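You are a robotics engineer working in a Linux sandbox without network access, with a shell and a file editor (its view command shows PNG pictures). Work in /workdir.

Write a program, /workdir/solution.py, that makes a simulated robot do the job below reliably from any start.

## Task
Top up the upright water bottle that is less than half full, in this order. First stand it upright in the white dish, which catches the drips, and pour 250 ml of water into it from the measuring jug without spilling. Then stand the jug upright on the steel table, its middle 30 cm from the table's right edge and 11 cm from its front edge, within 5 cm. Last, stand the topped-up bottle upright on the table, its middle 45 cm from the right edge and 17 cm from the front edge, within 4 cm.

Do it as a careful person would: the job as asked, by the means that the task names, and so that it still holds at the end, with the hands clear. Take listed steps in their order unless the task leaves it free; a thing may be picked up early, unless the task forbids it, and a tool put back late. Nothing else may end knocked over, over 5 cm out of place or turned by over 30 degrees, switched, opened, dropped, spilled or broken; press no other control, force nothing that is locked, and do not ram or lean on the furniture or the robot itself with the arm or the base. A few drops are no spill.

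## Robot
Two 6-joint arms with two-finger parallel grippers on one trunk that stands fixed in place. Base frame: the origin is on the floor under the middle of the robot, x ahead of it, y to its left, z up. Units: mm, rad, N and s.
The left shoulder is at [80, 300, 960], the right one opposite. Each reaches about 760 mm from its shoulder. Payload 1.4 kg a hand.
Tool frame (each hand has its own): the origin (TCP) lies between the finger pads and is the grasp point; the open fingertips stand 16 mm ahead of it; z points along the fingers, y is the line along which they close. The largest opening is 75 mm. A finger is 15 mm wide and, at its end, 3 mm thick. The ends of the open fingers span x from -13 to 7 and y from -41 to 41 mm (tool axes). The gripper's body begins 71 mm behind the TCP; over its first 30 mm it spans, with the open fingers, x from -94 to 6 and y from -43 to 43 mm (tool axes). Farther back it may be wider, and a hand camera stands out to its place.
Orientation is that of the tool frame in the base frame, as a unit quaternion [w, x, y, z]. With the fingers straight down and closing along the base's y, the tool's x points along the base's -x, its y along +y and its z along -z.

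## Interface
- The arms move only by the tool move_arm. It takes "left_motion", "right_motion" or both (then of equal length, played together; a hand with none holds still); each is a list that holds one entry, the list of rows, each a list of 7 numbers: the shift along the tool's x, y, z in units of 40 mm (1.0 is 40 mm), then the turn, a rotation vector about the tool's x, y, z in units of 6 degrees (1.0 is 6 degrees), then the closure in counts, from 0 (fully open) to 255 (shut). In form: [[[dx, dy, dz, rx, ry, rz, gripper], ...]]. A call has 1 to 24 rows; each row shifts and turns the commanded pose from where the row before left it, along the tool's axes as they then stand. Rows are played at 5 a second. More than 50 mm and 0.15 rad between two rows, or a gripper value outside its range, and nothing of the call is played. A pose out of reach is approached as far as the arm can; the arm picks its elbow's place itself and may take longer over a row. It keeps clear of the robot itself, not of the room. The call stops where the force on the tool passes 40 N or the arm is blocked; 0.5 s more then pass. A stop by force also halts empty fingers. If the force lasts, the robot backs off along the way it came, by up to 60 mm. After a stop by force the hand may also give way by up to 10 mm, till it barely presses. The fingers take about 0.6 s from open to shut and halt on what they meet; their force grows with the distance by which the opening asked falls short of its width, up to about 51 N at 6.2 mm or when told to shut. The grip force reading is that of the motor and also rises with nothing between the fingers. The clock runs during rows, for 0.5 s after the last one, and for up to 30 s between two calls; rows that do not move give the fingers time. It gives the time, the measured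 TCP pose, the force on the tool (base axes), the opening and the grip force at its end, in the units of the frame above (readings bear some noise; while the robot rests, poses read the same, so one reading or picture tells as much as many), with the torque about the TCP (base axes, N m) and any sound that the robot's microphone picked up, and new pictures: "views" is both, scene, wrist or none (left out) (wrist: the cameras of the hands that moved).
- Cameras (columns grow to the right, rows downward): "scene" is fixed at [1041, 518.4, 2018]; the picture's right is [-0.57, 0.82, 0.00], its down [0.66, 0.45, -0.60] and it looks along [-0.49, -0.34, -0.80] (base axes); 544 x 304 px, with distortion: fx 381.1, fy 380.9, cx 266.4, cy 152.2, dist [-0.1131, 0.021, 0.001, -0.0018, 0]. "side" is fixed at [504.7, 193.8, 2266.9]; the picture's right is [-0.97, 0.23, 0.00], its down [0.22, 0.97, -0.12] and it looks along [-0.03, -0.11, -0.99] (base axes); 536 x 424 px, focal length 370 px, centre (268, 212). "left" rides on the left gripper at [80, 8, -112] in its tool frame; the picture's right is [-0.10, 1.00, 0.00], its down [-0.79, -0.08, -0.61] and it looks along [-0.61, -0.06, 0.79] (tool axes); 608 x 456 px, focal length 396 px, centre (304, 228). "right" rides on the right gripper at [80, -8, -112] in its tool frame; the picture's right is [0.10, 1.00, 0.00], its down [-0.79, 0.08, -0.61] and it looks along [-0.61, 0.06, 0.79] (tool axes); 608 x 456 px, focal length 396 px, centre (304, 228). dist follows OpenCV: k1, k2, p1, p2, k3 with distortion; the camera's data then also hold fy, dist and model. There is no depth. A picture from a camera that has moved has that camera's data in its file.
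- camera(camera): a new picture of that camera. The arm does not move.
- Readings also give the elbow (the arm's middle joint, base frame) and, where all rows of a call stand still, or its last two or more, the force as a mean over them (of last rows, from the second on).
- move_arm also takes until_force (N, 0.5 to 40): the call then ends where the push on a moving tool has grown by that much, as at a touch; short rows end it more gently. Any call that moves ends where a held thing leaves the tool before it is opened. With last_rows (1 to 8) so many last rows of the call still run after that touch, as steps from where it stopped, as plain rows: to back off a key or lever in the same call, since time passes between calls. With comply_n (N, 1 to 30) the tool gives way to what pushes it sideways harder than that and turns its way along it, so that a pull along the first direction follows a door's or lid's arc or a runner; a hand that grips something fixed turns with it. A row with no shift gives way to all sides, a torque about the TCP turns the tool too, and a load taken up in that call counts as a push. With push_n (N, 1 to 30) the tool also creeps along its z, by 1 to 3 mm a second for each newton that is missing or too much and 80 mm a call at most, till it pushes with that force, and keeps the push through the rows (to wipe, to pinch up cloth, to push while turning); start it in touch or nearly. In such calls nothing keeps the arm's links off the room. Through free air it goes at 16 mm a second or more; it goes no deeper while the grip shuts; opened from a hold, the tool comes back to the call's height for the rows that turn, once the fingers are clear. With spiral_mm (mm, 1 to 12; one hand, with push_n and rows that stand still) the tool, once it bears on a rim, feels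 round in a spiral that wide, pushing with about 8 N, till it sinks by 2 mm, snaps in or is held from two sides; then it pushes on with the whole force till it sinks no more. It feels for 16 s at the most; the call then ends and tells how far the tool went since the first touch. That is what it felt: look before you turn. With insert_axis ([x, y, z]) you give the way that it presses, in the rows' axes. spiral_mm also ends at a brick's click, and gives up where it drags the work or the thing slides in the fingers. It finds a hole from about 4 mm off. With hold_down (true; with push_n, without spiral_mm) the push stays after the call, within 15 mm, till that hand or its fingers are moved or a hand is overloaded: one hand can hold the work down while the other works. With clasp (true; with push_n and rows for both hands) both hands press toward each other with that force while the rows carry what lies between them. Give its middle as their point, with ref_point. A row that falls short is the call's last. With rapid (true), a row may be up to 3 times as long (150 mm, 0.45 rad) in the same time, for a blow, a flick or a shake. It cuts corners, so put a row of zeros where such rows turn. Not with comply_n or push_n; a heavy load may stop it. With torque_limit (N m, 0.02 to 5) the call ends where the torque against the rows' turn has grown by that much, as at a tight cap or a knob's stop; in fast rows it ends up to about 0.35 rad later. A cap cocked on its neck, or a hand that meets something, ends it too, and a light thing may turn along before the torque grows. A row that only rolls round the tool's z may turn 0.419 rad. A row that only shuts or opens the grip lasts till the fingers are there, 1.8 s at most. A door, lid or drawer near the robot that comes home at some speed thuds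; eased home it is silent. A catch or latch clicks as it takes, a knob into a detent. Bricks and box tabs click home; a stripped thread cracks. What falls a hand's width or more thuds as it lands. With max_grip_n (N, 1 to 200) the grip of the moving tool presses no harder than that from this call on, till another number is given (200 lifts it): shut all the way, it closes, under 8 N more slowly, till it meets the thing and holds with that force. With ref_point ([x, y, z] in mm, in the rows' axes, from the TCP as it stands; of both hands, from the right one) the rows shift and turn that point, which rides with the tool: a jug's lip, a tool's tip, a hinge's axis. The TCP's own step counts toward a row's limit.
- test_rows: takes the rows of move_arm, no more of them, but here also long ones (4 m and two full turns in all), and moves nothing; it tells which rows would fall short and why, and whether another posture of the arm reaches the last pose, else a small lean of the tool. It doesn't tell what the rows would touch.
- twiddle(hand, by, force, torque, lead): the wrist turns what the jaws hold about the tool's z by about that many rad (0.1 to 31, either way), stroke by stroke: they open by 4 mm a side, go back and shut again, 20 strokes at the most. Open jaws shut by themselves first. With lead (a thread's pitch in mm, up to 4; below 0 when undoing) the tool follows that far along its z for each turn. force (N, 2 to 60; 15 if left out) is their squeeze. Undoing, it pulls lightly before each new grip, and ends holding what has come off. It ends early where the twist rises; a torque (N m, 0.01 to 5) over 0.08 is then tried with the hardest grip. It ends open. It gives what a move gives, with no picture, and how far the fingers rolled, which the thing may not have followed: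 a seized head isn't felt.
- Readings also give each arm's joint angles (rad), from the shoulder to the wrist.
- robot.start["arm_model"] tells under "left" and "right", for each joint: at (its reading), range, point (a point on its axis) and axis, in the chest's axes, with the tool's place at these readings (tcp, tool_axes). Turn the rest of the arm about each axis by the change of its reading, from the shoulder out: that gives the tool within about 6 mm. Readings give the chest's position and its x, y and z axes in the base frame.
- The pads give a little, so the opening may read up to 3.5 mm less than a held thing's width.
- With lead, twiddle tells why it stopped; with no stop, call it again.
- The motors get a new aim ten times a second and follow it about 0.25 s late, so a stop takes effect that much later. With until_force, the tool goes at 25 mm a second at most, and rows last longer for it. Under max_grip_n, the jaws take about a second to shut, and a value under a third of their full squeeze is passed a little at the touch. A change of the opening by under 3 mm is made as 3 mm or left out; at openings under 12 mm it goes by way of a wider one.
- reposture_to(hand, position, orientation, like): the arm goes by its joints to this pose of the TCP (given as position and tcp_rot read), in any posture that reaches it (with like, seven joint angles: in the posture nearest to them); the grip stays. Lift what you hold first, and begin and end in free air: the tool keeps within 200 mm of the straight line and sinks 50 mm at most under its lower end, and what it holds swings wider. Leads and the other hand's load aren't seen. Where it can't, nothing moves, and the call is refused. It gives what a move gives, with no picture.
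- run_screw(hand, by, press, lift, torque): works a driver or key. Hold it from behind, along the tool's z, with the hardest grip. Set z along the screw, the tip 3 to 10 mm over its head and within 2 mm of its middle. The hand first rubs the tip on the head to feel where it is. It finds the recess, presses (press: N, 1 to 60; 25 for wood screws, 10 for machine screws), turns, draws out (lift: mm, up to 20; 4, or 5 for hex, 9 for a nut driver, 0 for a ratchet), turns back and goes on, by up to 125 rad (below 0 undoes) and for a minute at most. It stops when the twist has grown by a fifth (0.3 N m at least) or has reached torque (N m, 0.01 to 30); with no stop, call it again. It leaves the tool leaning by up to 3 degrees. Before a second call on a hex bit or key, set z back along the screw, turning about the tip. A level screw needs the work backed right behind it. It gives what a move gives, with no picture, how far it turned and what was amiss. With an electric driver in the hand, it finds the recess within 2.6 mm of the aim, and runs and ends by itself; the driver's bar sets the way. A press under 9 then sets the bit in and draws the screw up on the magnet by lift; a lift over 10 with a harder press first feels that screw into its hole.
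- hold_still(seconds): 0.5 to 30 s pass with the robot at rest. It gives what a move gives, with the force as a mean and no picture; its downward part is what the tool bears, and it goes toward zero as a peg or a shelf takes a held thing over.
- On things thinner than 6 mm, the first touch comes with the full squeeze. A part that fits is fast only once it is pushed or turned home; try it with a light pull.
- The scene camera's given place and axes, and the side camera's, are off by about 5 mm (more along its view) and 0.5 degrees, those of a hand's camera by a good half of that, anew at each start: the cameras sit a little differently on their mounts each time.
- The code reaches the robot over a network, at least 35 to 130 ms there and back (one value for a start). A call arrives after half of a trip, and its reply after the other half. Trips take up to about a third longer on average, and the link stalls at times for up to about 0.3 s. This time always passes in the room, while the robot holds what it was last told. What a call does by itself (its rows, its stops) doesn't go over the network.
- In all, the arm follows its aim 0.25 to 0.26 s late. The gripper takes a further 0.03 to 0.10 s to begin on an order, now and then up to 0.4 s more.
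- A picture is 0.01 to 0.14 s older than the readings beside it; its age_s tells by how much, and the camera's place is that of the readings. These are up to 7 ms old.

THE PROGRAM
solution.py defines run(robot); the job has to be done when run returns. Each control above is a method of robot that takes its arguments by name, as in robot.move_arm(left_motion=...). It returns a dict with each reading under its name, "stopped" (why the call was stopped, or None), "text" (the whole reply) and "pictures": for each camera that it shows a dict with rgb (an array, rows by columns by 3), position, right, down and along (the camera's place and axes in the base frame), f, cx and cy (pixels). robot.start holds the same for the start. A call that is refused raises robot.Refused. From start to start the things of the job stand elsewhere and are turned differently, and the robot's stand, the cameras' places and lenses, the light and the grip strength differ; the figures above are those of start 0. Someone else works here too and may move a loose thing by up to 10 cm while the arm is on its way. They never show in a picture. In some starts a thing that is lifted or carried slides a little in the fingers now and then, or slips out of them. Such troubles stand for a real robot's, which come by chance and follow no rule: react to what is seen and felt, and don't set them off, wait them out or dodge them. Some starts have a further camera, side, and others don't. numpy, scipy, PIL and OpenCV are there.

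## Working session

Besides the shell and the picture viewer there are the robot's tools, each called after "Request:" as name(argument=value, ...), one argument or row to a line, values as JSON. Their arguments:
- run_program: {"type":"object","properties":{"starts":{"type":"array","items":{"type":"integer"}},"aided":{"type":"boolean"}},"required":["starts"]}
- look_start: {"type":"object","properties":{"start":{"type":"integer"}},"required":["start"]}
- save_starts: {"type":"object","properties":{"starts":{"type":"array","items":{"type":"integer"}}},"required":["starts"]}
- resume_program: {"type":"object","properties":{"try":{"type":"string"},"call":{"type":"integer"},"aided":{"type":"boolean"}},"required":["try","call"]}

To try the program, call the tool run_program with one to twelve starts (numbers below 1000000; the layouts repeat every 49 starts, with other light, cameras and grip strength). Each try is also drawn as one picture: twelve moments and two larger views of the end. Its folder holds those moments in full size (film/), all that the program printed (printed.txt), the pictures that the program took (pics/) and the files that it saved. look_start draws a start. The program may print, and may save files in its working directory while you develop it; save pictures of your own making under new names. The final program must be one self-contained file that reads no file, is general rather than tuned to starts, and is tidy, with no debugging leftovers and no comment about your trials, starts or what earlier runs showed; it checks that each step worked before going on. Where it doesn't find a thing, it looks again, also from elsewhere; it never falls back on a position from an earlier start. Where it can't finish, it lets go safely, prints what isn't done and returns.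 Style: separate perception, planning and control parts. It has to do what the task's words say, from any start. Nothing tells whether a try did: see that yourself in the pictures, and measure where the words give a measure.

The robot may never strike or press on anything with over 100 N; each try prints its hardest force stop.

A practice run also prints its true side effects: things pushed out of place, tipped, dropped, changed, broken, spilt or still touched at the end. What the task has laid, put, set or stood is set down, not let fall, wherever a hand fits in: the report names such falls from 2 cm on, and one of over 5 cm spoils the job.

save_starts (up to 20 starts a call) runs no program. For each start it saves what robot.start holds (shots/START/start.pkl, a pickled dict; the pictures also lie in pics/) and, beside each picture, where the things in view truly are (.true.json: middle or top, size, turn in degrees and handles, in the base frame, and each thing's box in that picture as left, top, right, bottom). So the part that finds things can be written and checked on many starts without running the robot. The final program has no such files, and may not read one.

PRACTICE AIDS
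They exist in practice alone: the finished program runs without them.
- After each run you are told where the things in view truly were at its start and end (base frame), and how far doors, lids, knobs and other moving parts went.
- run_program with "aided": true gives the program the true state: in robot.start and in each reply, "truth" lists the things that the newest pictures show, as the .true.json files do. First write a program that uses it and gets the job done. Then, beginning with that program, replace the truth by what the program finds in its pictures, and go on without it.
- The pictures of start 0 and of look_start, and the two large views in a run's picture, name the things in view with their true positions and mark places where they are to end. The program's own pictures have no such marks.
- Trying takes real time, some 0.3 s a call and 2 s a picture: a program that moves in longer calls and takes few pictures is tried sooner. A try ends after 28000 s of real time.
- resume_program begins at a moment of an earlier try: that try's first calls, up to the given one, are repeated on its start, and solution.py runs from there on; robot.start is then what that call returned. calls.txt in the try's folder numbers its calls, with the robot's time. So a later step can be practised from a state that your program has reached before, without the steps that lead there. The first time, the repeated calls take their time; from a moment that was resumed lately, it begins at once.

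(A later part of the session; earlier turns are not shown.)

View /workdir/v/a.png

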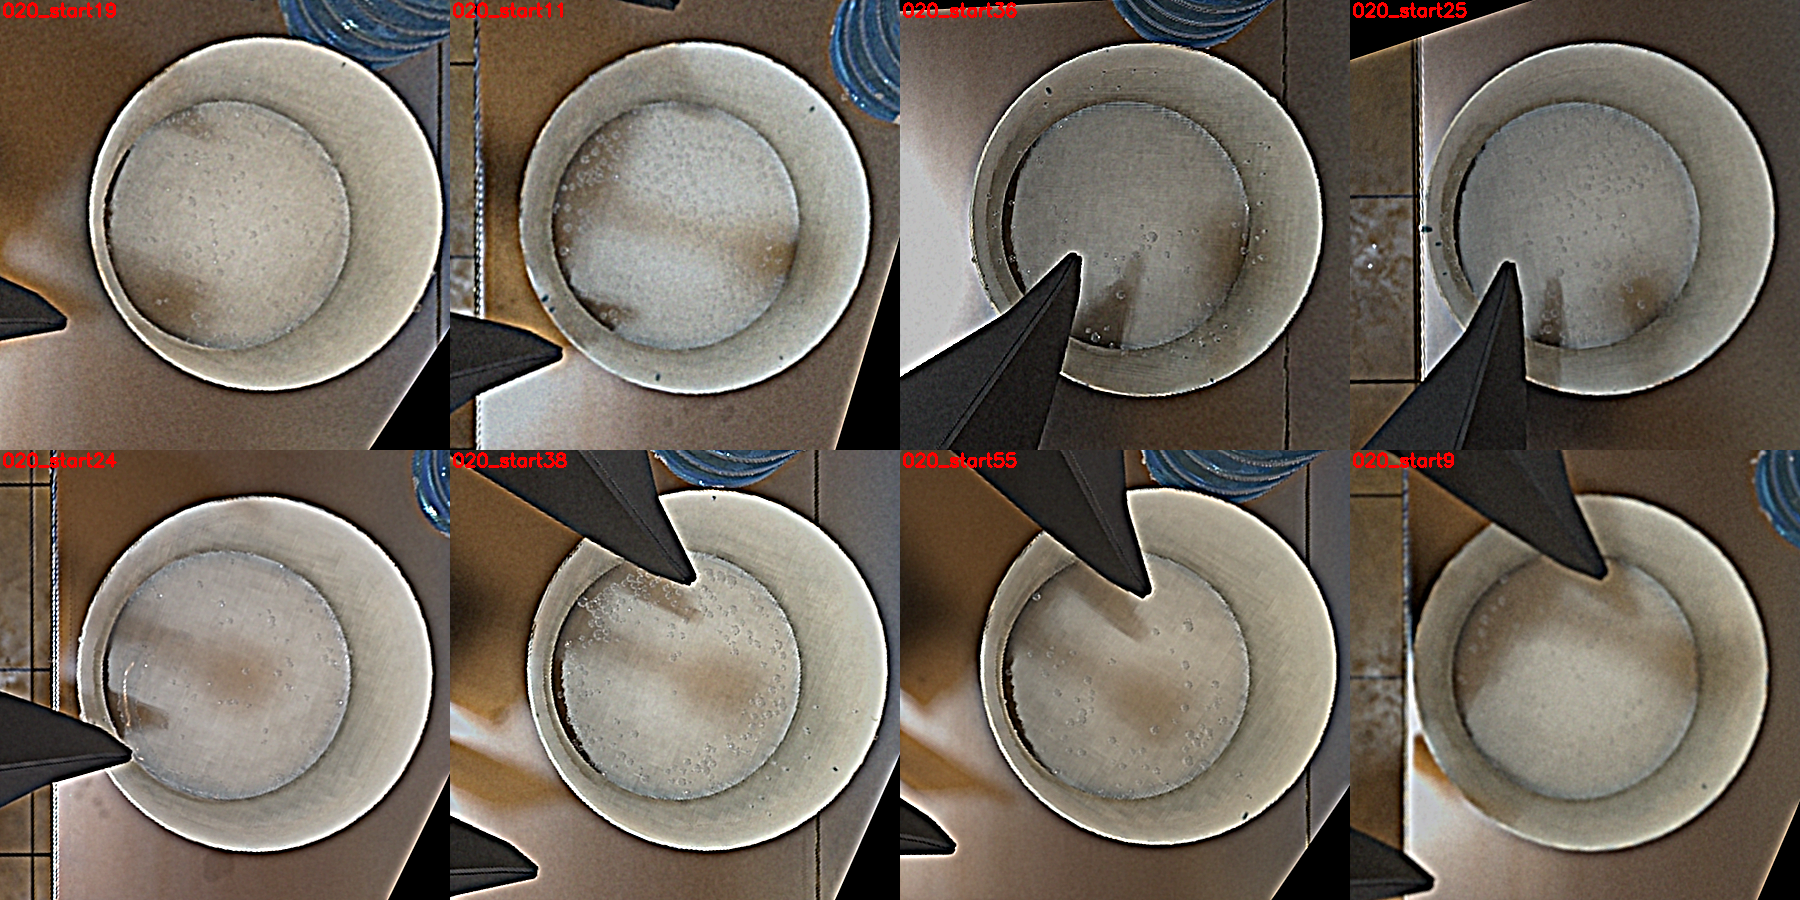

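```bash
cd /workdir; ls; wc -l src/*; cat src/00_head.py src/10_geometry.py src/20_shapes.py
```

```text
__pycache__
build.sh
cal1.pkl
cal1.py
cal2.py
cal3.py
cal4.py
cal5.pkl
cal5.py
cal6.py
cal7.py
ctl0.py
ctl1.py
ctl2.py
dev.py
devlog.py
e1.py
e2.py
e3.py
ed.py
ex1.py
ex2.py
ex3.py
ex4.py
ex5.py
ex6.py
ex7.py
ex8.py
ex9.py
kin.py
mock.py
mock0.py
mock2.py
mont.py
old
par.pkl
pics
rec.py
ref16.pkl
runs
shots
solution.py
src
start0
strip.py
summ.py
t1.py
t10.py
t11.py
t12.py
t13.py
t14.py
t15.py
t16.py
t17.py
t18.py
t19.py
t2.py
t20.py
t21.py
t22.py
t23.py
t24.py
t25.py
t26.py
t27.py
t28.py
t29.py
t3.py
t30.py
t31.py
t32.py
t33.py
t34.py
t35.py
t36.py
t37.py
t38.py
t39.py
t4.py
t40.py
t41.py
t42.py
t43.py
t44.py
t45.py
t46.py
t47.py
t48.py
t49.py
t5.py
t50.py
t51.py
t52.py
t53.py
t54.py
t55.py
t56.py
t57.py
t6.py
t7.py
t8.py
t9.py
v
var.py
variants.py
wd.py
x.py
yawc.pkl
    27 src/00_head.py
   206 src/10_geometry.py
   224 src/20_shapes.py
   288 src/30_edges.py
   221 src/50_world.py
   203 src/55_lookout.py
   428 src/60_plan.py
   118 src/70_arm.py
   193 src/80_skills.py
   140 src/85_pour.py
   211 src/90_job.py
  2259 total
"""Tops up the part-filled water bottle with 250 ml from the measuring jug.

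Perception fits the contours of the dish, the bottle, the jug and the table to the pictures of
the hand cameras, and one filter estimates their places together with the errors of both arms.
Planning picks views, grips, places and routes from that estimate. Control moves the soft arms,
pours by the water level seen in the bottle, and checks each step before it takes the next.
Units: mm, rad, N, s and ml.
"""
from collections import Counter, namedtuple

import cv2
import numpy as np
from scipy.linalg import block_diag
from scipy.spatial.transform import Rotation

HANDS = ("left", "right")
AMOUNT = 250.0
JUG_GOAL, JUG_LEEWAY = np.array([110.0, 300.0, 0.0]), 50.0  # from the table's front right corner
BOTTLE_GOAL, BOTTLE_LEEWAY = np.array([170.0, 450.0, 0.0]), 40.0
DISH_LEEWAY = 50.0
RANDOM = np.random.default_rng(0)


class Setback(Exception):
    """A step did not work out; the job looks again and plans anew."""


# ======================================================================================
# Geometry (poses are 4 by 4 frames, or arrays of them)
# ======================================================================================

rad = np.radians
UP = np.array([0.0, 0.0, 1.0])


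def norm(v):
    return np.sqrt(np.einsum("...c,...c->...", v, v))


def unit(v):
    v = np.asarray(v, float)
    return v / (norm(v)[..., None] + 1e-12)


def wrap(angle):
    return (angle + np.pi) % (2 * np.pi) - np.pi


def heading(angle):
    return np.stack([np.cos(angle), np.sin(angle), np.zeros(np.shape(angle))], -1)


def bearing(v):
    return np.arctan2(v[..., 1], v[..., 0])


def skew(v):
    return np.cross(np.eye(3), np.asarray(v)[..., None, :])


def rotation(vector):
    angle = norm(np.asarray(vector, float))[..., None, None]
    cross = skew(unit(vector))
    return np.eye(3) + np.sin(angle) * cross + (1 - np.cos(angle)) * cross @ cross


def nearest_rotation(matrix):
    u, _, vt = np.linalg.svd(matrix)
    return u @ vt


def pose(position=(0, 0, 0), axes=np.eye(3)):
    result = np.zeros(np.broadcast_shapes(np.shape(position)[:-1], np.shape(axes)[:-2]) + (4, 4))
    result[..., :3, :3], result[..., :3, 3], result[..., 3, 3] = axes, position, 1
    return result


def origin(frame):
    return frame[..., :3, 3]


def inverse(frame):
    back = frame[..., :3, :3].swapaxes(-1, -2)
    return pose(-(back @ frame[..., :3, 3:])[..., 0], back)


def apply(frame, points):
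    points = np.asarray(points, float)
    moved = np.atleast_2d(points) @ frame[..., :3, :3].swapaxes(-1, -2) + frame[..., None, :3, 3]
    return moved[..., 0, :] if points.ndim == 1 else moved


def shifted(frame, shift):
    return pose(origin(frame) + shift, frame[..., :3, :3])


def nudged(frame, step):
    """The frame after a shift (3 numbers) and a turn (3 numbers) along its own axes."""
    return frame @ pose(step[..., :3], rotation(step[..., 3:]))


def step_between(a, b):
    """The step for which nudged(a, step) is b."""
    change = inverse(a) @ b
    turn = Rotation.from_matrix(change[..., :3, :3].reshape(-1, 3, 3)).as_rotvec()
    return np.concatenate([origin(change), turn.reshape(origin(change).shape)], -1)


def line_between(a, b, count):
    """So many poses on the straight way from a to b, without a itself."""
    shares = np.arange(1, count + 1)[:, None] / count
    return nudged(a[..., None, :, :], step_between(a, b)[..., None, :] * shares)


def adjoint(frame):
    """Turns a small step along the frame's own axes into one along the outer axes."""
    axes = frame[:3, :3]
    return np.block([[axes, skew(origin(frame)) @ axes], [np.zeros((3, 3)), axes]])


def standing(position, yaw=0.0):
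    return pose(position, rotation(np.multiply.outer(yaw, UP)))


def yaw_of(frame):
    return bearing(frame[..., :3, 0])


def tilt_of(frame):
    return np.arccos(np.clip(frame[..., 2, 2], -1, 1))


def apart(a, b):
    """The level distance between two points."""
    return norm((a - b)[..., :2])


def tool_pose(position, azimuth, pitch):
    """A tool that points toward the azimuth, dips by the pitch and closes level."""
    return standing(position, azimuth) @ pose(axes=rotation(np.multiply.outer(pitch + np.pi / 2, (0, 1, 0))))


def combinations(*choices):
    """For each list of choices, its value in every combination with the others."""
    return [grid.ravel() for grid in np.meshgrid(*choices, indexing="ij")]


def lattice(xs, ys, zs=(0,)):
    return np.stack(combinations(xs, ys, zs), 1).astype(float)


def disc(radius, spacing):
    """The points of a level grid within a circle, the middle first."""
    steps = spacing * np.arange(-(radius // spacing), radius // spacing + 1)
    points = lattice(steps, steps)
    return points[np.argsort(norm(points))[:(norm(points) < radius).sum()]]


def circle(radius, height, count):
    """Points of a level circle, with their outward directions."""
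    outward = heading(np.arange(count) * 2 * np.pi / count)
    return outward * radius + UP * height, outward


def resampled(line, spacing):
    """Evenly spaced points of a polyline, with its directions there."""
    line = np.asarray(line, float)
    length = np.r_[0, np.cumsum(norm(np.diff(line, axis=0)))]
    at = np.linspace(0, length[-1], int(length[-1] / spacing) + 2)
    points = np.stack([np.interp(at, length, column) for column in line.T], 1)
    return points, unit(np.gradient(points, axis=0))


class Chain:
    """The joints of one arm. A posture is six joint angles."""
    JOINTS = [0, 1, 3, 4, 5, 6]
    STIFFNESS = np.array([80, 80, 80, 10, 10, 10]) * 1e3  # N mm for each rad
    LEAST_ELBOW = 0.5

    def __init__(self, model, chest):
        def column(key):
            return np.array(model[key], float)[self.JOINTS]

        self.zero = column("at")
        self.low, self.high = column("range").T
        self.low[2] = self.LEAST_ELBOW - 0.06
        self.points, self.axes = apply(chest, column("point")), unit(column("axis") @ chest[:3, :3].T)
        self.tool = chest @ pose(model["tcp"], nearest_rotation(np.transpose(model["tool_axes"])))
        self.screws = np.zeros((6, 4, 4))
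        self.screws[:, :3, :3], self.screws[:, :3, 3] = skew(self.axes), np.cross(self.points, self.axes)

    def forward(self, posture):
        """The tool's pose, and a point and the direction of each joint's axis."""
        angles = (posture - self.zero)[..., None, None]
        moves = np.eye(4) + np.sin(angles) * self.screws + (1 - np.cos(angles)) * (self.screws @ self.screws)
        for k in range(1, 6):
            moves[..., k, :, :] = moves[..., k - 1, :, :] @ moves[..., k, :, :]
        turns = moves[..., :3, :3]
        return (moves[..., 5, :, :] @ self.tool, (turns @ self.points[..., None])[..., 0] + origin(moves),
                (turns @ self.axes[..., None])[..., 0])

    def solve(self, tools):
        """The postures for these tool poses, joint ranges aside, and by how much they miss."""
        posture = np.broadcast_to([0, 0.4, 1.5, 0.2, np.pi / 2, 0], tools.shape[:-2] + (6,)).copy()
        wrist = apply(tools, (-43, 0, -200))
        turn = bearing(wrist - self.points[0]) - bearing(self.points[3] - self.points[0])
        posture[..., 0] = self.zero[0] + turn * self.axes[0, 2]
        for count in range(12):
            tool, points, axes = self.forward(posture)
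            twist = np.cross(tool[..., :3, :3], tools[..., :3, :3], axis=-2).sum(-1) / 2
            error = np.concatenate([origin(tools) - origin(tool), 200 * twist], -1)
            if norm(error).max() < 0.02:
                break
            rows = np.concatenate([np.cross(axes, origin(tool)[..., None, :] - points), 200 * axes], -1)
            rows[..., 2, :] *= (posture[..., 2:3] > self.LEAST_ELBOW) | (count < 8)
            step = np.linalg.solve(rows @ rows.swapaxes(-1, -2) + 25 * np.eye(6), rows @ error[..., None])[..., 0]
            posture += step / np.maximum(np.abs(step).max(-1, keepdims=True) / 0.6, 1)
            posture[..., 2] = np.maximum(posture[..., 2], self.LEAST_ELBOW)
        return posture, norm(error)

    def margin(self, posture):
        """How far a posture is from the joints' limits, and from having the wrist over the shoulder."""
        links = np.diff(self.points[:4], axis=0) @ (heading(self.zero[0]) + 1j * UP)
        bends = np.cumsum((posture - self.zero)[..., :3] * (0, 1, 1), -1)
        reach = (links * np.exp(-1j * bends)).real.sum(-1)
        return np.minimum(np.minimum(posture - self.low, self.high - posture).min(-1), (reach - 60) / 400)

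    def sag(self, posture, centre):
        """How far each joint gives way to 1 N that hangs at this point of the tool."""
        tool, points, axes = self.forward(posture)
        return np.cross(axes, origin(tool @ pose(centre))[..., None, :] - points)[..., 2] / self.STIFFNESS


# ======================================================================================
# Perception: the shapes of the things (origin in the middle of the foot, z up)
# ======================================================================================

EDGE, BRIGHT, BLUE, RIDGE, GLINT = range(5)  # how a contour shows in a picture


def labelled(points, normals, kind):
    """A contour: its points, their outward normals across the line of sight, and their kinds."""
    return points, normals, np.full(len(points), kind)


def curve_contour(eye, points, directions, outward, kind):
    normals = unit(np.cross(points - eye, directions))
    normals *= np.where((normals * outward).sum(1) < 0, -1, 1)[:, None]
    return labelled(points, normals, kind)


def ring_contour(eye, radius, height, count, kind):
    points, outward = circle(radius, height, count)
    return curve_contour(eye, points, np.cross(UP, outward), outward, kind)


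def joined(*contours):
    return [np.concatenate(column) for column in zip(*contours)]


def chosen(contour, keep):
    return [column[keep] for column in contour]


class Solid:
    """A body of revolution, given by (radius, height) pairs from the foot up."""
    HULL = ()  # upright cylinders (x, radius, bottom, top) that enclose the whole thing
    BLUENESS = (-0.6, 0.35)  # the range of log(blue / red) in its middle
    BESIDE = np.array([-8.0, -5.0, 5.0, 8.0])  # pixels outward of its contour, where no edge should be
    ROUND = True

    def __init__(self, profile, spacing):
        self.samples, directions = resampled(profile, spacing)
        self.slopes = -directions[:, 0] / np.maximum(directions[:, 1], 1e-3)
        self.axis = np.outer(np.linspace(0.1, 0.85, 12) * profile[-1][1], UP)
        self.skin = np.concatenate([circle(radius, height, radius // 7 + 1)[0] + (x, 0, 0)
                                    for x, radius, bottom, top in self.HULL
                                    for height in np.linspace(bottom, top, (top - bottom) // 70 + 2)])

    def radius_at(self, height):
        return np.interp(height, self.samples[:, 1], self.samples[:, 0], left=-99, right=-99)

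    def distance(self, points):
        x, radius, bottom, top = np.transpose(self.HULL)
        beside = np.hypot(points[..., :1] - x, points[..., 1:2]) - radius
        beyond = np.maximum(bottom - points[..., 2:], points[..., 2:] - top)
        return box_distance(np.stack([beside, beyond], -1)).min(-1)

    def covers(self, eye, points, margin, in_front=True):
        """Whether the lines of sight to the points pass through the body."""
        rays = points - eye
        radii, heights = self.samples.T
        rise = np.where(np.abs(rays[:, 2:]) < 1e-6, 1e-6, rays[:, 2:])
        nearest = -(rays[:, :2] @ eye[:2])[:, None] / (rays[:, :2] ** 2).sum(1, keepdims=True)
        reach = np.c_[(heights - eye[2]) / rise, nearest]
        limits = np.c_[np.broadcast_to(radii, (len(rays), len(radii))), self.radius_at(eye[2] + nearest * rise)]
        inside = (norm(eye[:2] + reach[..., None] * rays[:, None, :2]) < limits + margin) & (reach > 0)
        return (inside & (reach < 1) if in_front else inside).any(1)

    def silhouette(self, eye, kind):
        radii, heights = self.samples.T
        cosine = (radii - self.slopes * (eye[2] - heights)) / max(norm(eye[:2]), 1e-3)
        keep = np.tile(np.abs(cosine) < 1, 2)
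        half = np.arccos(np.clip(cosine, -1, 1))
        outward = heading(bearing(eye) + np.r_[half, -half])[:, :2]
        points = np.c_[outward * np.tile(radii, 2)[:, None], np.tile(heights, 2)][keep]
        return labelled(points, unit(np.c_[outward, np.tile(self.slopes, 2)])[keep], kind)

    def outer(self, eye, *contours):
        """Those contour points that stand against the background."""
        contour = joined(*contours)
        return chosen(contour, ~self.covers(eye, contour[0], -0.4, in_front=False))


def box_distance(excess):
    """The signed distance to a box, from how far a point lies outside it along each axis."""
    return norm(np.maximum(excess, 0)) + np.minimum(excess.max(-1), 0)


class Dish(Solid):
    HULL = [(0, 61, 0, 41)]
    FLOOR = np.array([0.0, 0.0, 4.0])
    RIM, SLANT = (57.0, 41.0), 0.2  # radius and height
    SLACK = 22.0  # between its wall and a bottle in its middle

    def __init__(self):
        super().__init__([(50.7, 0), (58.5, 38)], 5)

    def contours(self, eye):
        return joined(ring_contour(eye, 61.2, 40, 64, BRIGHT),
                      self.outer(eye, self.silhouette(eye, EDGE), ring_contour(eye, 50.7, 0, 28, EDGE)))


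class Bottle(Solid):
    HULL = [(0, 32, 0, 195), (0, 16, 195, 233)]
    BLUENESS, BESIDE = (0.05, 3), np.array([5.0, 8.0])
    MOUTH = np.array([0.0, 0.0, 232.5])
    WALL, EMPTY_WEIGHT = 0.6, 0.25

    def __init__(self):
        super().__init__([(28.3, 1.5), (31.7, 6.5), (31.9, 48), (31.6, 86), (31.2, 98), (29.6, 110),
                          (27.6, 122), (25.4, 134), (26.5, 146), (29.1, 158), (31.4, 170), (31.3, 182),
                          (28.5, 192), (22.5, 200), (17.6, 206), (12.2, 211), (12.9, 220), (12.6, 232)], 4)
        self.levels = np.arange(3.0, 232.0)
        self.volumes = np.cumsum(np.pi * (self.radius_at(self.levels) - self.WALL) ** 2) / 1000

    def volume(self, level):
        return np.interp(level, self.levels, self.volumes)

    def level(self, volume):
        return np.interp(volume, self.volumes, self.levels)

    def contours(self, eye):
        return self.outer(eye, self.silhouette(eye, BLUE), ring_contour(eye, 28.3, 1.2, 36, BLUE),
                          ring_contour(eye, 12.6, 232.5, 32, BLUE))


class BareJug(Solid):
    """The jug without its spout and handle, for as long as their direction is unknown."""
    HULL = [(0, 105, 0, 145)]
    HEIGHT, SLANT, SPOUT = 144.8, 0.0675, 0.0
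    RIM = (58.0, HEIGHT - 2)

    def __init__(self):
        super().__init__([(50.6, 1.7), (59.9, 139.3)], 7)
        angles = np.linspace(-np.pi, np.pi, 361)
        spout = self.SPOUT * np.exp(-np.abs(angles / 0.3) ** 1.93)
        rim = heading(angles) * (58.6 + spout)[:, None] + UP * self.HEIGHT
        self.rim, self.front_rim = resampled(rim, 4.5), resampled(rim[160:201], 4.5)
        heights = np.r_[8:112:7, 112:143:3][:, None]
        radii = 50.5 + self.SLANT * heights + spout * np.clip((heights - 122) / 22.8, 0, 1) ** 1.2
        self.wall = heading(angles) * radii[..., None] + UP * heights[..., None]
        self.wall_normals = unit(np.cross(np.gradient(self.wall, axis=1), np.gradient(self.wall, axis=0)))

    def contours(self, eye):
        points, directions = self.rim
        rim = curve_contour(eye, points, directions, points * (1, 1, 0), RIDGE)
        facing = (self.wall_normals * (self.wall - eye)).sum(-1)
        grazed = np.nonzero(facing[:, 1:] * facing[:, :-1] < 0)
        return joined(rim, self.outer(eye, labelled(self.wall[grazed], self.wall_normals[grazed], EDGE),
                                      ring_contour(eye, 50.6, 1.7, 48, EDGE)))


class Jug(BareJug):
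    """x points to the spout; the handle's bar stands on the other side."""
    HULL = [(0, 56, 0, 75), (0, 60, 75, 145), (60, 11, 125, 145), (-93, 12, 28, 136), (-72, 12, 122, 137)]
    SPOUT, ROUND = 11.6, False
    MIDDLE = np.array([-8.0, 0.0, 0.0])
    LIP = np.array([70.3, 0.0, BareJug.HEIGHT])
    FRONT = np.array([LIP, (58.7, 0, 122), (50.6, 0, 0)])  # the wall under the lip

    def __init__(self):
        super().__init__()
        self.bar = resampled([(-60, 0, 129.6), (-84.5, 0, 131), (-93, 0, 127.4), (-96.4, 0, 119), (-93, 0, 32)], 5)
        self.tilts = rad(np.arange(0, 96, 2))
        self.capacities = np.array([self._capacity(tilt) for tilt in self.tilts])

    def _capacity(self, tilt):
        x, z, _ = lattice(np.arange(-59, 60, 2), np.arange(5, 145, 2)).T
        widths = 2 * np.sqrt(np.maximum((47.4 + self.SLANT * z) ** 2 - x ** 2, 0))
        depths = (self.LIP[2] - z) * np.cos(tilt) - (self.LIP[0] - x) * np.sin(tilt)
        return (widths * np.clip(depths / 2 + 0.5, 0, 1)).sum() * 4 / 1000

    def capacity(self, tilt):
        """How much it holds at this tilt."""
        return np.interp(tilt, self.tilts, self.capacities)

    def brimming_tilt(self, volume):
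        return np.interp(-volume, -self.capacities, self.tilts)

    def bar_sides(self, eye):
        """The bar's middle line, the direction across it as seen, and the way to its contour."""
        points, directions = self.bar
        across = unit(np.cross(points - eye, directions))
        axes = np.array([5.6, 11.3, 5.6])
        return points, across, axes ** 2 * across / norm(axes * across)[..., None]

    def contours(self, eye):
        points, across, reach = self.bar_sides(eye)
        bar = joined(labelled(points + reach, across, EDGE), labelled(points - reach, -across, EDGE))
        return joined(super().contours(eye), chosen(bar, ~self.covers(eye, bar[0], 1)))


class TableTop:
    """The origin is the front right corner. The front edge and a seam near the right edge glint."""
    BESIDE, ROUND = Solid.BESIDE, False

    def __init__(self, width):
        lines = [((0, 0), (0, width), GLINT), ((0, 38), (250, 38), GLINT), ((0, 0), (210, 0), EDGE)]
        self.lines = [(*resampled(np.c_[(start, end), (0, 0)], 6), kind) for start, end, kind in lines]

    def contours(self, eye):
        return joined(*(curve_contour(eye, points, directions, np.cross(directions, UP), kind)
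                        for points, directions, kind in self.lines))


class Balls:
    """An arm or a thing, as far as it hides others."""

    def __init__(self, centres, radii):
        self.centres, self.radii = centres, radii

    def covers(self, eye, points, margin):
        return (self.sight_gaps(eye, points) < margin).any(-1)

    def sight_gaps(self, eye, points):
        """By how much each line of sight misses each ball."""
        rays, centres = (points - eye)[..., None, :], self.centres - eye[..., None, :]
        shares = np.clip((rays * centres).sum(-1) / norm(rays) ** 2, 0, 1)
        return norm(rays * shares[..., None] - centres) - self.radii


TABLE, CORNER = TableTop(1200), TableTop(250)
DISH, BOTTLE, JUG, BARE_JUG = Dish(), Bottle(), Jug(), BareJug()
WATER_WEIGHT = 0.00981  # N for each ml
```

```bash
cd /workdir; cat src/55_lookout.py
```

```text
WORK_LOW, WORK_HIGH = np.array([10.0, 70.0, 0.0]), np.array([310.0, 850.0, 0.0])  # from the table's corner


def rating(fit):
    return fit.score * min(fit.share / 0.7, 1) ** 0.5 if fit else -1


class Gauge:
    """Reads the water level in the bottle. The water shows lighter up to the far edge of its surface."""
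    LEVELS = np.arange(12.0, 196.0)
    ARC = rad(np.arange(-70, 71, 5))
    CLEAR_STEP, LEAST_VOTE = 0.12, 0.35

    def __init__(self):
        self.votes = np.zeros(len(self.LEVELS))
        self.first = self.level = None
        self.arcs = self.reference = None

    def _arcs(self, frame):
        """For each level, the edge of the surface that shows uppermost."""
        eye = origin(inverse(frame))
        angles = bearing(eye) + np.pi * (eye[2] > self.LEVELS)[:, None] + self.ARC
        radii = BOTTLE.radius_at(self.LEVELS) - BOTTLE.WALL
        return apply(frame, heading(angles) * radii[:, None, None] + self.LEVELS[:, None, None] * UP)

    @staticmethod
    def _steps(picture, arcs):
        """How much lighter it is just below each level than just above."""
        lightness = picture.sample(picture.pixels(arcs))[..., :2].mean(-1)
        kernel = np.r_[np.ones(4), 0, -np.ones(4)][:, None] / 4
        return cv2.filter2D(lightness, -1, kernel, borderType=cv2.BORDER_REPLICATE)

    def _rate(self, steps):
        return np.clip(steps / self.CLEAR_STEP, -1, 1).mean(1)

    def note(self, picture, frame, blockers):
        """Counts one more picture toward the level before pouring, when the bottle is less than half full."""
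        if self.first is None:
            arcs = self._arcs(frame)
            seen = cv2.erode(np.uint8(picture.sees(arcs, blockers)), np.ones((9, 1)))
            self.votes += np.median((self._steps(picture, arcs) * seen)[:, np.abs(self.ARC) < 0.9], 1)
            self.level = self.LEVELS[np.argmax(self.votes * (BOTTLE.volume(self.LEVELS) < BOTTLE.volumes[-1] / 2))]

    def start(self, picture, frame):
        """Takes the picture that later ones from the same place are compared with."""
        self.first = self.level if self.first is None else self.first
        self.arcs = self._arcs(frame)
        self.reference = self._steps(picture, self.arcs)

    def read(self, picture):
        """Follows the level. An edge that was there before counts less, and so does one far above."""
        steps, rise = self._steps(picture, self.arcs), self.LEVELS - self.level
        votes = 0.4 * self._rate(steps) + 0.6 * self._rate(steps - self.reference)
        votes = (votes - np.clip((rise - 10) / 60, 0, 0.25)) * (rise >= -5) * (self.LEVELS >= self.first)
        if votes.max() > self.LEAST_VOTE:
            self.level = self.LEVELS[np.argmax(votes)]

    @property
    def poured(self):
        return 0.0 if self.first is None else BOTTLE.volume(self.level) - BOTTLE.volume(self.first)


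class Lookout:
    """Brings the world up to date with pictures from the hand cameras."""
    FAIR = {"table": 0.26, "dish": 0.28, "bottle": 0.17, "jug": 0.17}  # scores of a fit that is believed
    NEW = {"table": 0.33, "dish": 0.36, "bottle": 0.28, "jug": 0.23}  # ratings of one in a new place
    SURE = {"dish": 0.45, "bottle": 0.34, "jug": 0.3}  # and of one that needs no search for a better
    NUDGE = 130.0  # how far from its place a thing is sought again
    STARTLING = 4.5  # standard deviations

    def __init__(self, robot, world):
        self.robot, self.world, self.gauge = robot, world, Gauge()
        self.yaw_votes = np.zeros(len(YAWS))

    def picture(self, limb, scale=1.0):
        return Picture(limb.hand, self.robot.camera(camera=limb.hand)["pictures"][limb.hand], limb.opening, scale)

    def find_table(self, limb):
        """Seeks the table's front right corner. Tells whether it was seen."""
        world, picture = self.world, self.picture(limb)
        frame, spread = world.forecast(limb, world.table)
        spread[:2, :2] /= 4
        fit = max((fit_shape(picture, CORNER, frame @ pose(offset), spread, self._blockers(limb, world.table))
                   for offset in lattice((-60, 0, 60), (-60, 0, 60))), key=rating)
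        if rating(fit) > self.NEW["table"]:
            world.absorb(limb, world.table, fit)
            world.table.found = True
        return world.table.found

    def look(self, limb, things):
        """Takes a picture and tells which of the things it shows. Known ones go first, for they tell
        where the camera is."""
        picture = self.picture(limb)
        known, new = ([thing for thing in things if thing.found == found] for found in (True, False))
        seen = [thing for thing in known if self.locate(limb, picture, thing)]
        self.track(limb, picture, self.world.table)
        return seen + [thing for thing in new if self.locate(limb, picture, thing)]

    def glance(self, limb, thing):
        """A look at what lies right before the limb's own fingers."""
        return self.track(limb, self.picture(limb, 0.5), thing)

    def track(self, limb, picture, thing, tries=3, least=0.0):
        """Refines a thing's pose where it is expected. Gives the fit's score, or 0 if it wasn't seen there."""
        fit = self._fit_in_place(limb, picture, thing, thing.shape, tries)
        if not fit or fit.score < max(self.FAIR[thing.name], least) or fit.surprise > self.STARTLING:
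            return 0.0
        self.world.absorb(limb, thing, fit)
        return fit.score

    def locate(self, limb, picture, thing):
        """Like track, but also finds a thing that is new, has been moved or has slid in the fingers."""
        world = self.world
        if thing.sure and picture.sees(apply(inverse(limb.camera()) @ thing.pose, thing.shape.skin)).mean() < 0.35:
            return False
        shape = BARE_JUG if thing is world.jug and not thing.holder else thing.shape
        fit = self._fit_in_place(limb, picture, thing, shape, 3) if thing.found else None
        fit = None if fit and fit.share < 0.3 else fit
        anew = bool(fit) and fit.surprise > self.STARTLING
        if anew or rating(fit) < self.SURE[thing.name]:
            other = self._fit_slid(limb, picture, thing) if thing.holder else self._search(limb, picture, thing, shape)
            if rating(other) > max(rating(fit) + 0.03, self.NEW[thing.name]):
                fit = self._refit(limb, picture, thing, shape, other) if thing.found else None
                anew = rating(fit) < rating(other) - 0.04 or fit.surprise > self.STARTLING
                fit = other if anew else fit
        if rating(fit) < (self.NEW if anew else self.FAIR)[thing.name]:
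            return False
        if anew and thing.sure and not thing.holder and apart(origin(limb.camera() @ fit.frame), thing.spot) < 15:
            return True
        if anew:
            self._restart(limb, thing, fit)
        if shape is BARE_JUG:
            self._find_handle(limb, picture, fit)
            fit = self._refit(limb, picture, thing, thing.shape, fit, level=True) or fit
        world.absorb(limb, thing, fit)
        thing.sighted(origin(limb.camera()), anew)
        if thing is world.bottle and thing.sure:
            self.gauge.note(picture, inverse(limb.camera()) @ thing.pose, self._blockers(limb, thing))
        return True

    def _blockers(self, limb, thing):
        world, back = self.world, inverse(limb.camera())
        opaque = [other for other in (world.dish, world.bottle) if other.found and other is not thing]
        return [(world.other(limb).balls(), back)] + [(other.shape, back @ other.pose) for other in opaque]

    def _fit_in_place(self, limb, picture, thing, shape, tries):
        """With no tries, the contours are only drawn to the nearest edges."""
        frame, spread = self.world.forecast(limb, thing)
        blockers = self._blockers(limb, thing)
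        if not tries:
            return refine_fit(picture, shape, frame, spread, np.zeros(6), blockers)
        return fit_shape(picture, shape, frame, spread, blockers, tries)

    def _refit(self, limb, picture, thing, shape, fit, level=False):
        """A fit once more, under the present estimate. A round thing's turn is taken from that."""
        frame, spread = self.world.forecast(limb, thing)
        turn = standing((0, 0, 0), yaw_of(inverse(fit.frame) @ frame) if level or shape.ROUND else 0.0)
        return refine_fit(picture, shape, frame, spread, step_between(frame, fit.frame @ turn),
                          self._blockers(limb, thing))

    def _fit_slid(self, limb, picture, thing):
        frame, spread = self.world.forecast(limb, thing)
        return fit_shape(picture, thing.shape, frame, spread + thing.slide(3), self._blockers(limb, thing), tries=5)

    def _search(self, limb, picture, thing, shape):
        world, blockers = self.world, self._blockers(limb, thing)
        low, high = world.table.spot + WORK_LOW, world.table.spot + WORK_HIGH
        if thing.found and thing.first_eye is None:
            low, high = np.maximum(low, thing.spot - self.NUDGE), np.minimum(high, thing.spot + self.NUDGE)
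        turn = np.degrees(np.sqrt(np.linalg.eigvalsh(world.forecast(limb, world.table)[1][3:, 3:]).max()))
        fits = []
        for frame in scan(picture, shape, inverse(limb.camera()) @ pose(UP * TABLE_HEIGHT), low, high, blockers, 4):
            spread = variances(3, (turn, turn, 0.1))
            spread[:3, :3] += np.outer(*[origin(inverse(frame)) * 0.02] * 2)
            fit = fit_shape(picture, shape, frame, spread, blockers, tries=2)
            if fit and fit.share > 0.55 and tinted_share(picture, shape, fit.frame, blockers) > 0.8:
                fits.append(fit)
        return max(fits, key=rating, default=None)

    def _restart(self, limb, thing, fit):
        """Lets go of the earlier estimate of a thing's pose."""
        if thing.holder:
            self.world.loosen(thing, thing.slide(3))
            return
        frame = limb.camera() @ fit.frame
        if thing is self.world.jug:
            thing.shape, self.yaw_votes = BARE_JUG, 0 * self.yaw_votes
        self.world.stand(thing, origin(frame), yaw_of(frame), 40)

    def _find_handle(self, limb, picture, fit):
        """Notes how the standing jug is turned, once the pictures of it agree on that."""
        jug = self.world.jug
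        if jug.shape is JUG and not jug.sure:
            self.yaw_votes = 0.25 * (np.abs(wrap(YAWS - yaw_of(jug.pose))) < rad(15))
        unturned = fit.frame @ standing((0, 0, 0), -yaw_of(limb.camera() @ fit.frame))
        self.yaw_votes = 0.7 * self.yaw_votes + yaw_votes(picture, unturned, self._blockers(limb, jug))
        yaw = YAWS[np.argmax(self.yaw_votes)]
        lead = self.yaw_votes.max() - self.yaw_votes[np.abs(wrap(YAWS - yaw)) > rad(24)].max()
        if lead > 0.3 and (jug.shape is BARE_JUG or abs(wrap(yaw - yaw_of(jug.pose))) > rad(10)):
            jug.shape = JUG
            self.world.turn(jug, yaw, 5)
```

```bash
cd /workdir; cat src/85_pour.py
```

```text
# ======================================================================================
# Control: pouring
# ======================================================================================

class Pour:
    """Tilts the lifted jug about its lip, which the watching camera keeps over the bottle's mouth,
    until the level in the bottle has risen by the amount."""
    FLOW, LEAST_FLOW = 13.0, 4.0  # ml for each s
    BEAT, AFTERFLOW = 1.1, 0.6  # the time of one step and one picture, and for which a stream runs on
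    LARGEST_RELEASE, SHORTFALL = 17.0, 10.0
    TILTS = rad([28, 45, 65])  # at first, midway and near the end
    BACK = 35.0  # of the lip from the mouth, before and after

    def __init__(self, hands):
        self.hands, self.world, self.lookout, self.gauge = hands, hands.world, hands.lookout, hands.lookout.gauge
        self.jug, self.bottle = self.world.jug, self.world.bottle
        self.limb = self.jug.holder
        self.arm, self.watcher = hands.arms[self.limb], self.world.other(self.limb)
        self.azimuth = hands.handler.pouring_azimuth(self.bottle.spot)[0]
        self.tilt = self.dry_tilt = self.TILTS[0]  # up to the latter no water runs
        self.poured_before = self.gauge.poured
        self.water = None  # what the jug held before any was poured, known once it runs
        self.usual_score, self.blind_looks = 0.0, 0

    def run(self):
        self._approach()
        try:
            for _ in range(3):
                self._stream()
                self._pause()
                if self.gauge.poured > AMOUNT - self.SHORTFALL:
                    break
        finally:
            if self.hands.holds(self.limb):
                self._aim(self.tilt - rad(8))
                self._aim(self.tilt, self.BACK)

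    def _pose(self, tilt, back=0.0):
        return Handler.pouring_pose(apply(self.bottle.pose, BOTTLE.MOUTH), self.azimuth, tilt, back)

    def _approach(self):
        """Brings the jug near, and finds how it lies to the bottle from ahead and then from the side."""
        self._watch(rad(5), line_between(self.jug.pose, self._pose(self.tilt, self.BACK), 3))
        self._check_bottle()
        self.limb.centre = self._centre()
        self.hands.carry(self.jug, self._pose(self.tilt, self.BACK))
        self._check_bottle()
        shunned = []
        for _ in range(3):
            self._watch(rad(60), shunned=shunned)
            if self.jug in self._check_bottle():
                break
            shunned.append(origin(self.watcher.camera()))
        else:
            raise Setback("the jug's lip is not to be seen")
        self._aim(self.tilt)
        self.gauge.start(self.lookout.picture(self.watcher), inverse(self.watcher.camera()) @ self.bottle.pose)

    def _watch(self, angle, way=(), shunned=()):
        """Takes the watcher to a view from this angle off the spout's direction."""
        def liking(eyes):
            sights = eyes - apply(self.bottle.pose, BOTTLE.MOUTH)
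            return 1.5 * wrap(bearing(sights) - self.azimuth - angle) ** 2 + ((sights[:, 2] - 60) / 120) ** 2

        first, middle, last = (self._pose(tilt) for tilt in self.TILTS)
        frames = [self.jug.pose, *way, first, last]
        bottle = apply(self.bottle.pose, np.concatenate([circle(30, height, 5)[0] for height in (60, 120, 180, 233)]))
        sights = [bottle, bottle, apply(first, JUG.rim[0]), apply(middle, JUG.skin), apply(last, JUG.rim[0])]
        self.hands.watch(self.limb, [frame @ inverse(self.jug.frame) for frame in frames],
                         [(self.jug, frame) for frame in frames], sights, liking, shunned)

    def _check_bottle(self):
        before = self.bottle.spot
        seen = self.hands.check(self.jug, self.bottle)
        if self.bottle not in seen or apart(before, self.bottle.spot) > 20:
            self.bottle.sure = self.world.dish.sure = False
            raise Setback("the bottle is not where it was")
        return seen

    def _stream(self):
        """Tilts on, and more slowly toward the end, till the water on its way makes up the amount."""
        record = [(self.world.clock - self.BEAT, self.gauge.poured)]
        for _ in range(120):
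            miss = self._look()
            record = record[-2:] + [(self.world.clock, self.gauge.poured)]
            flow = max(record[-1][1] - record[0][1], 0) / (record[-1][0] - record[0][0])
            missing = AMOUNT - self.gauge.poured
            if missing < flow * self.AFTERFLOW + 2:
                return
            self._check_water()
            wanted = np.clip(missing / 5, self.LEAST_FLOW, self.FLOW)
            release = np.clip(wanted * self.BEAT + 0.9 * (wanted - flow), 0, self.LARGEST_RELEASE)
            tilt = max(JUG.brimming_tilt(JUG.capacity(self.tilt) - release), min(self.tilt + rad(4), self.dry_tilt))
            self._aim(tilt if miss < 5 or tilt <= self.dry_tilt else self.tilt)
        raise Setback("the pouring takes too long")

    def _check_water(self):
        """Makes sure that what leaves the jug arrives in the bottle."""
        accounted = JUG.capacity(self.tilt) + self.gauge.poured
        if self.water is None and self.gauge.poured > self.poured_before + 30:
            self.water = accounted
        if accounted < (self.water - 80 if self.water else AMOUNT - 20) or self.tilt > rad(88):
            raise Setback("the level in the bottle doesn't rise")

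    def _pause(self):
        """Ends the stream, lets the last drops fall and reads the calm level."""
        self.dry_tilt = self.tilt - rad(3)
        self._aim(self.tilt - rad(7))
        for _ in range(2):
            self._aim(self.tilt)
            self._look()

    def _look(self):
        """Follows the bottle, the jug and the level. Gives how far the lip is off its place."""
        lookout, watcher = self.lookout, self.watcher
        if not self.hands.holds(self.limb):
            raise Setback("the jug has slipped out")
        picture = lookout.picture(watcher)
        if not lookout.track(watcher, picture, self.bottle, tries=0):
            self._check_bottle()
        score = lookout.track(watcher, picture, self.jug, tries=0, least=0.8 * self.usual_score)
        seen = score or lookout.locate(watcher, picture, self.jug)
        self.usual_score, self.blind_looks = score, 0 if seen else self.blind_looks + 1
        if self.blind_looks > 3:
            raise Setback("the jug's lip is not to be seen")
        self.gauge.read(picture)
        return apart(apply(self.jug.pose, JUG.LIP), apply(self._pose(self.tilt), JUG.LIP))

    def _centre(self):
        """Where the jug's weight hangs in the tool; the water runs toward the spout as it tilts."""
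        return apply(self.jug.frame, Handler.CENTRES["jug"] + (25 * self.tilt, 0, 0))

    def _aim(self, tilt, back=0.0):
        self.tilt = max(tilt, 0.0)
        self.limb.centre = self._centre()
        self.arm.take_up(0.5)
        self.hands.lead(self.jug, self._pose(self.tilt, back),
                        weight=Handler.JUG_WEIGHT - WATER_WEIGHT * self.gauge.poured)
```

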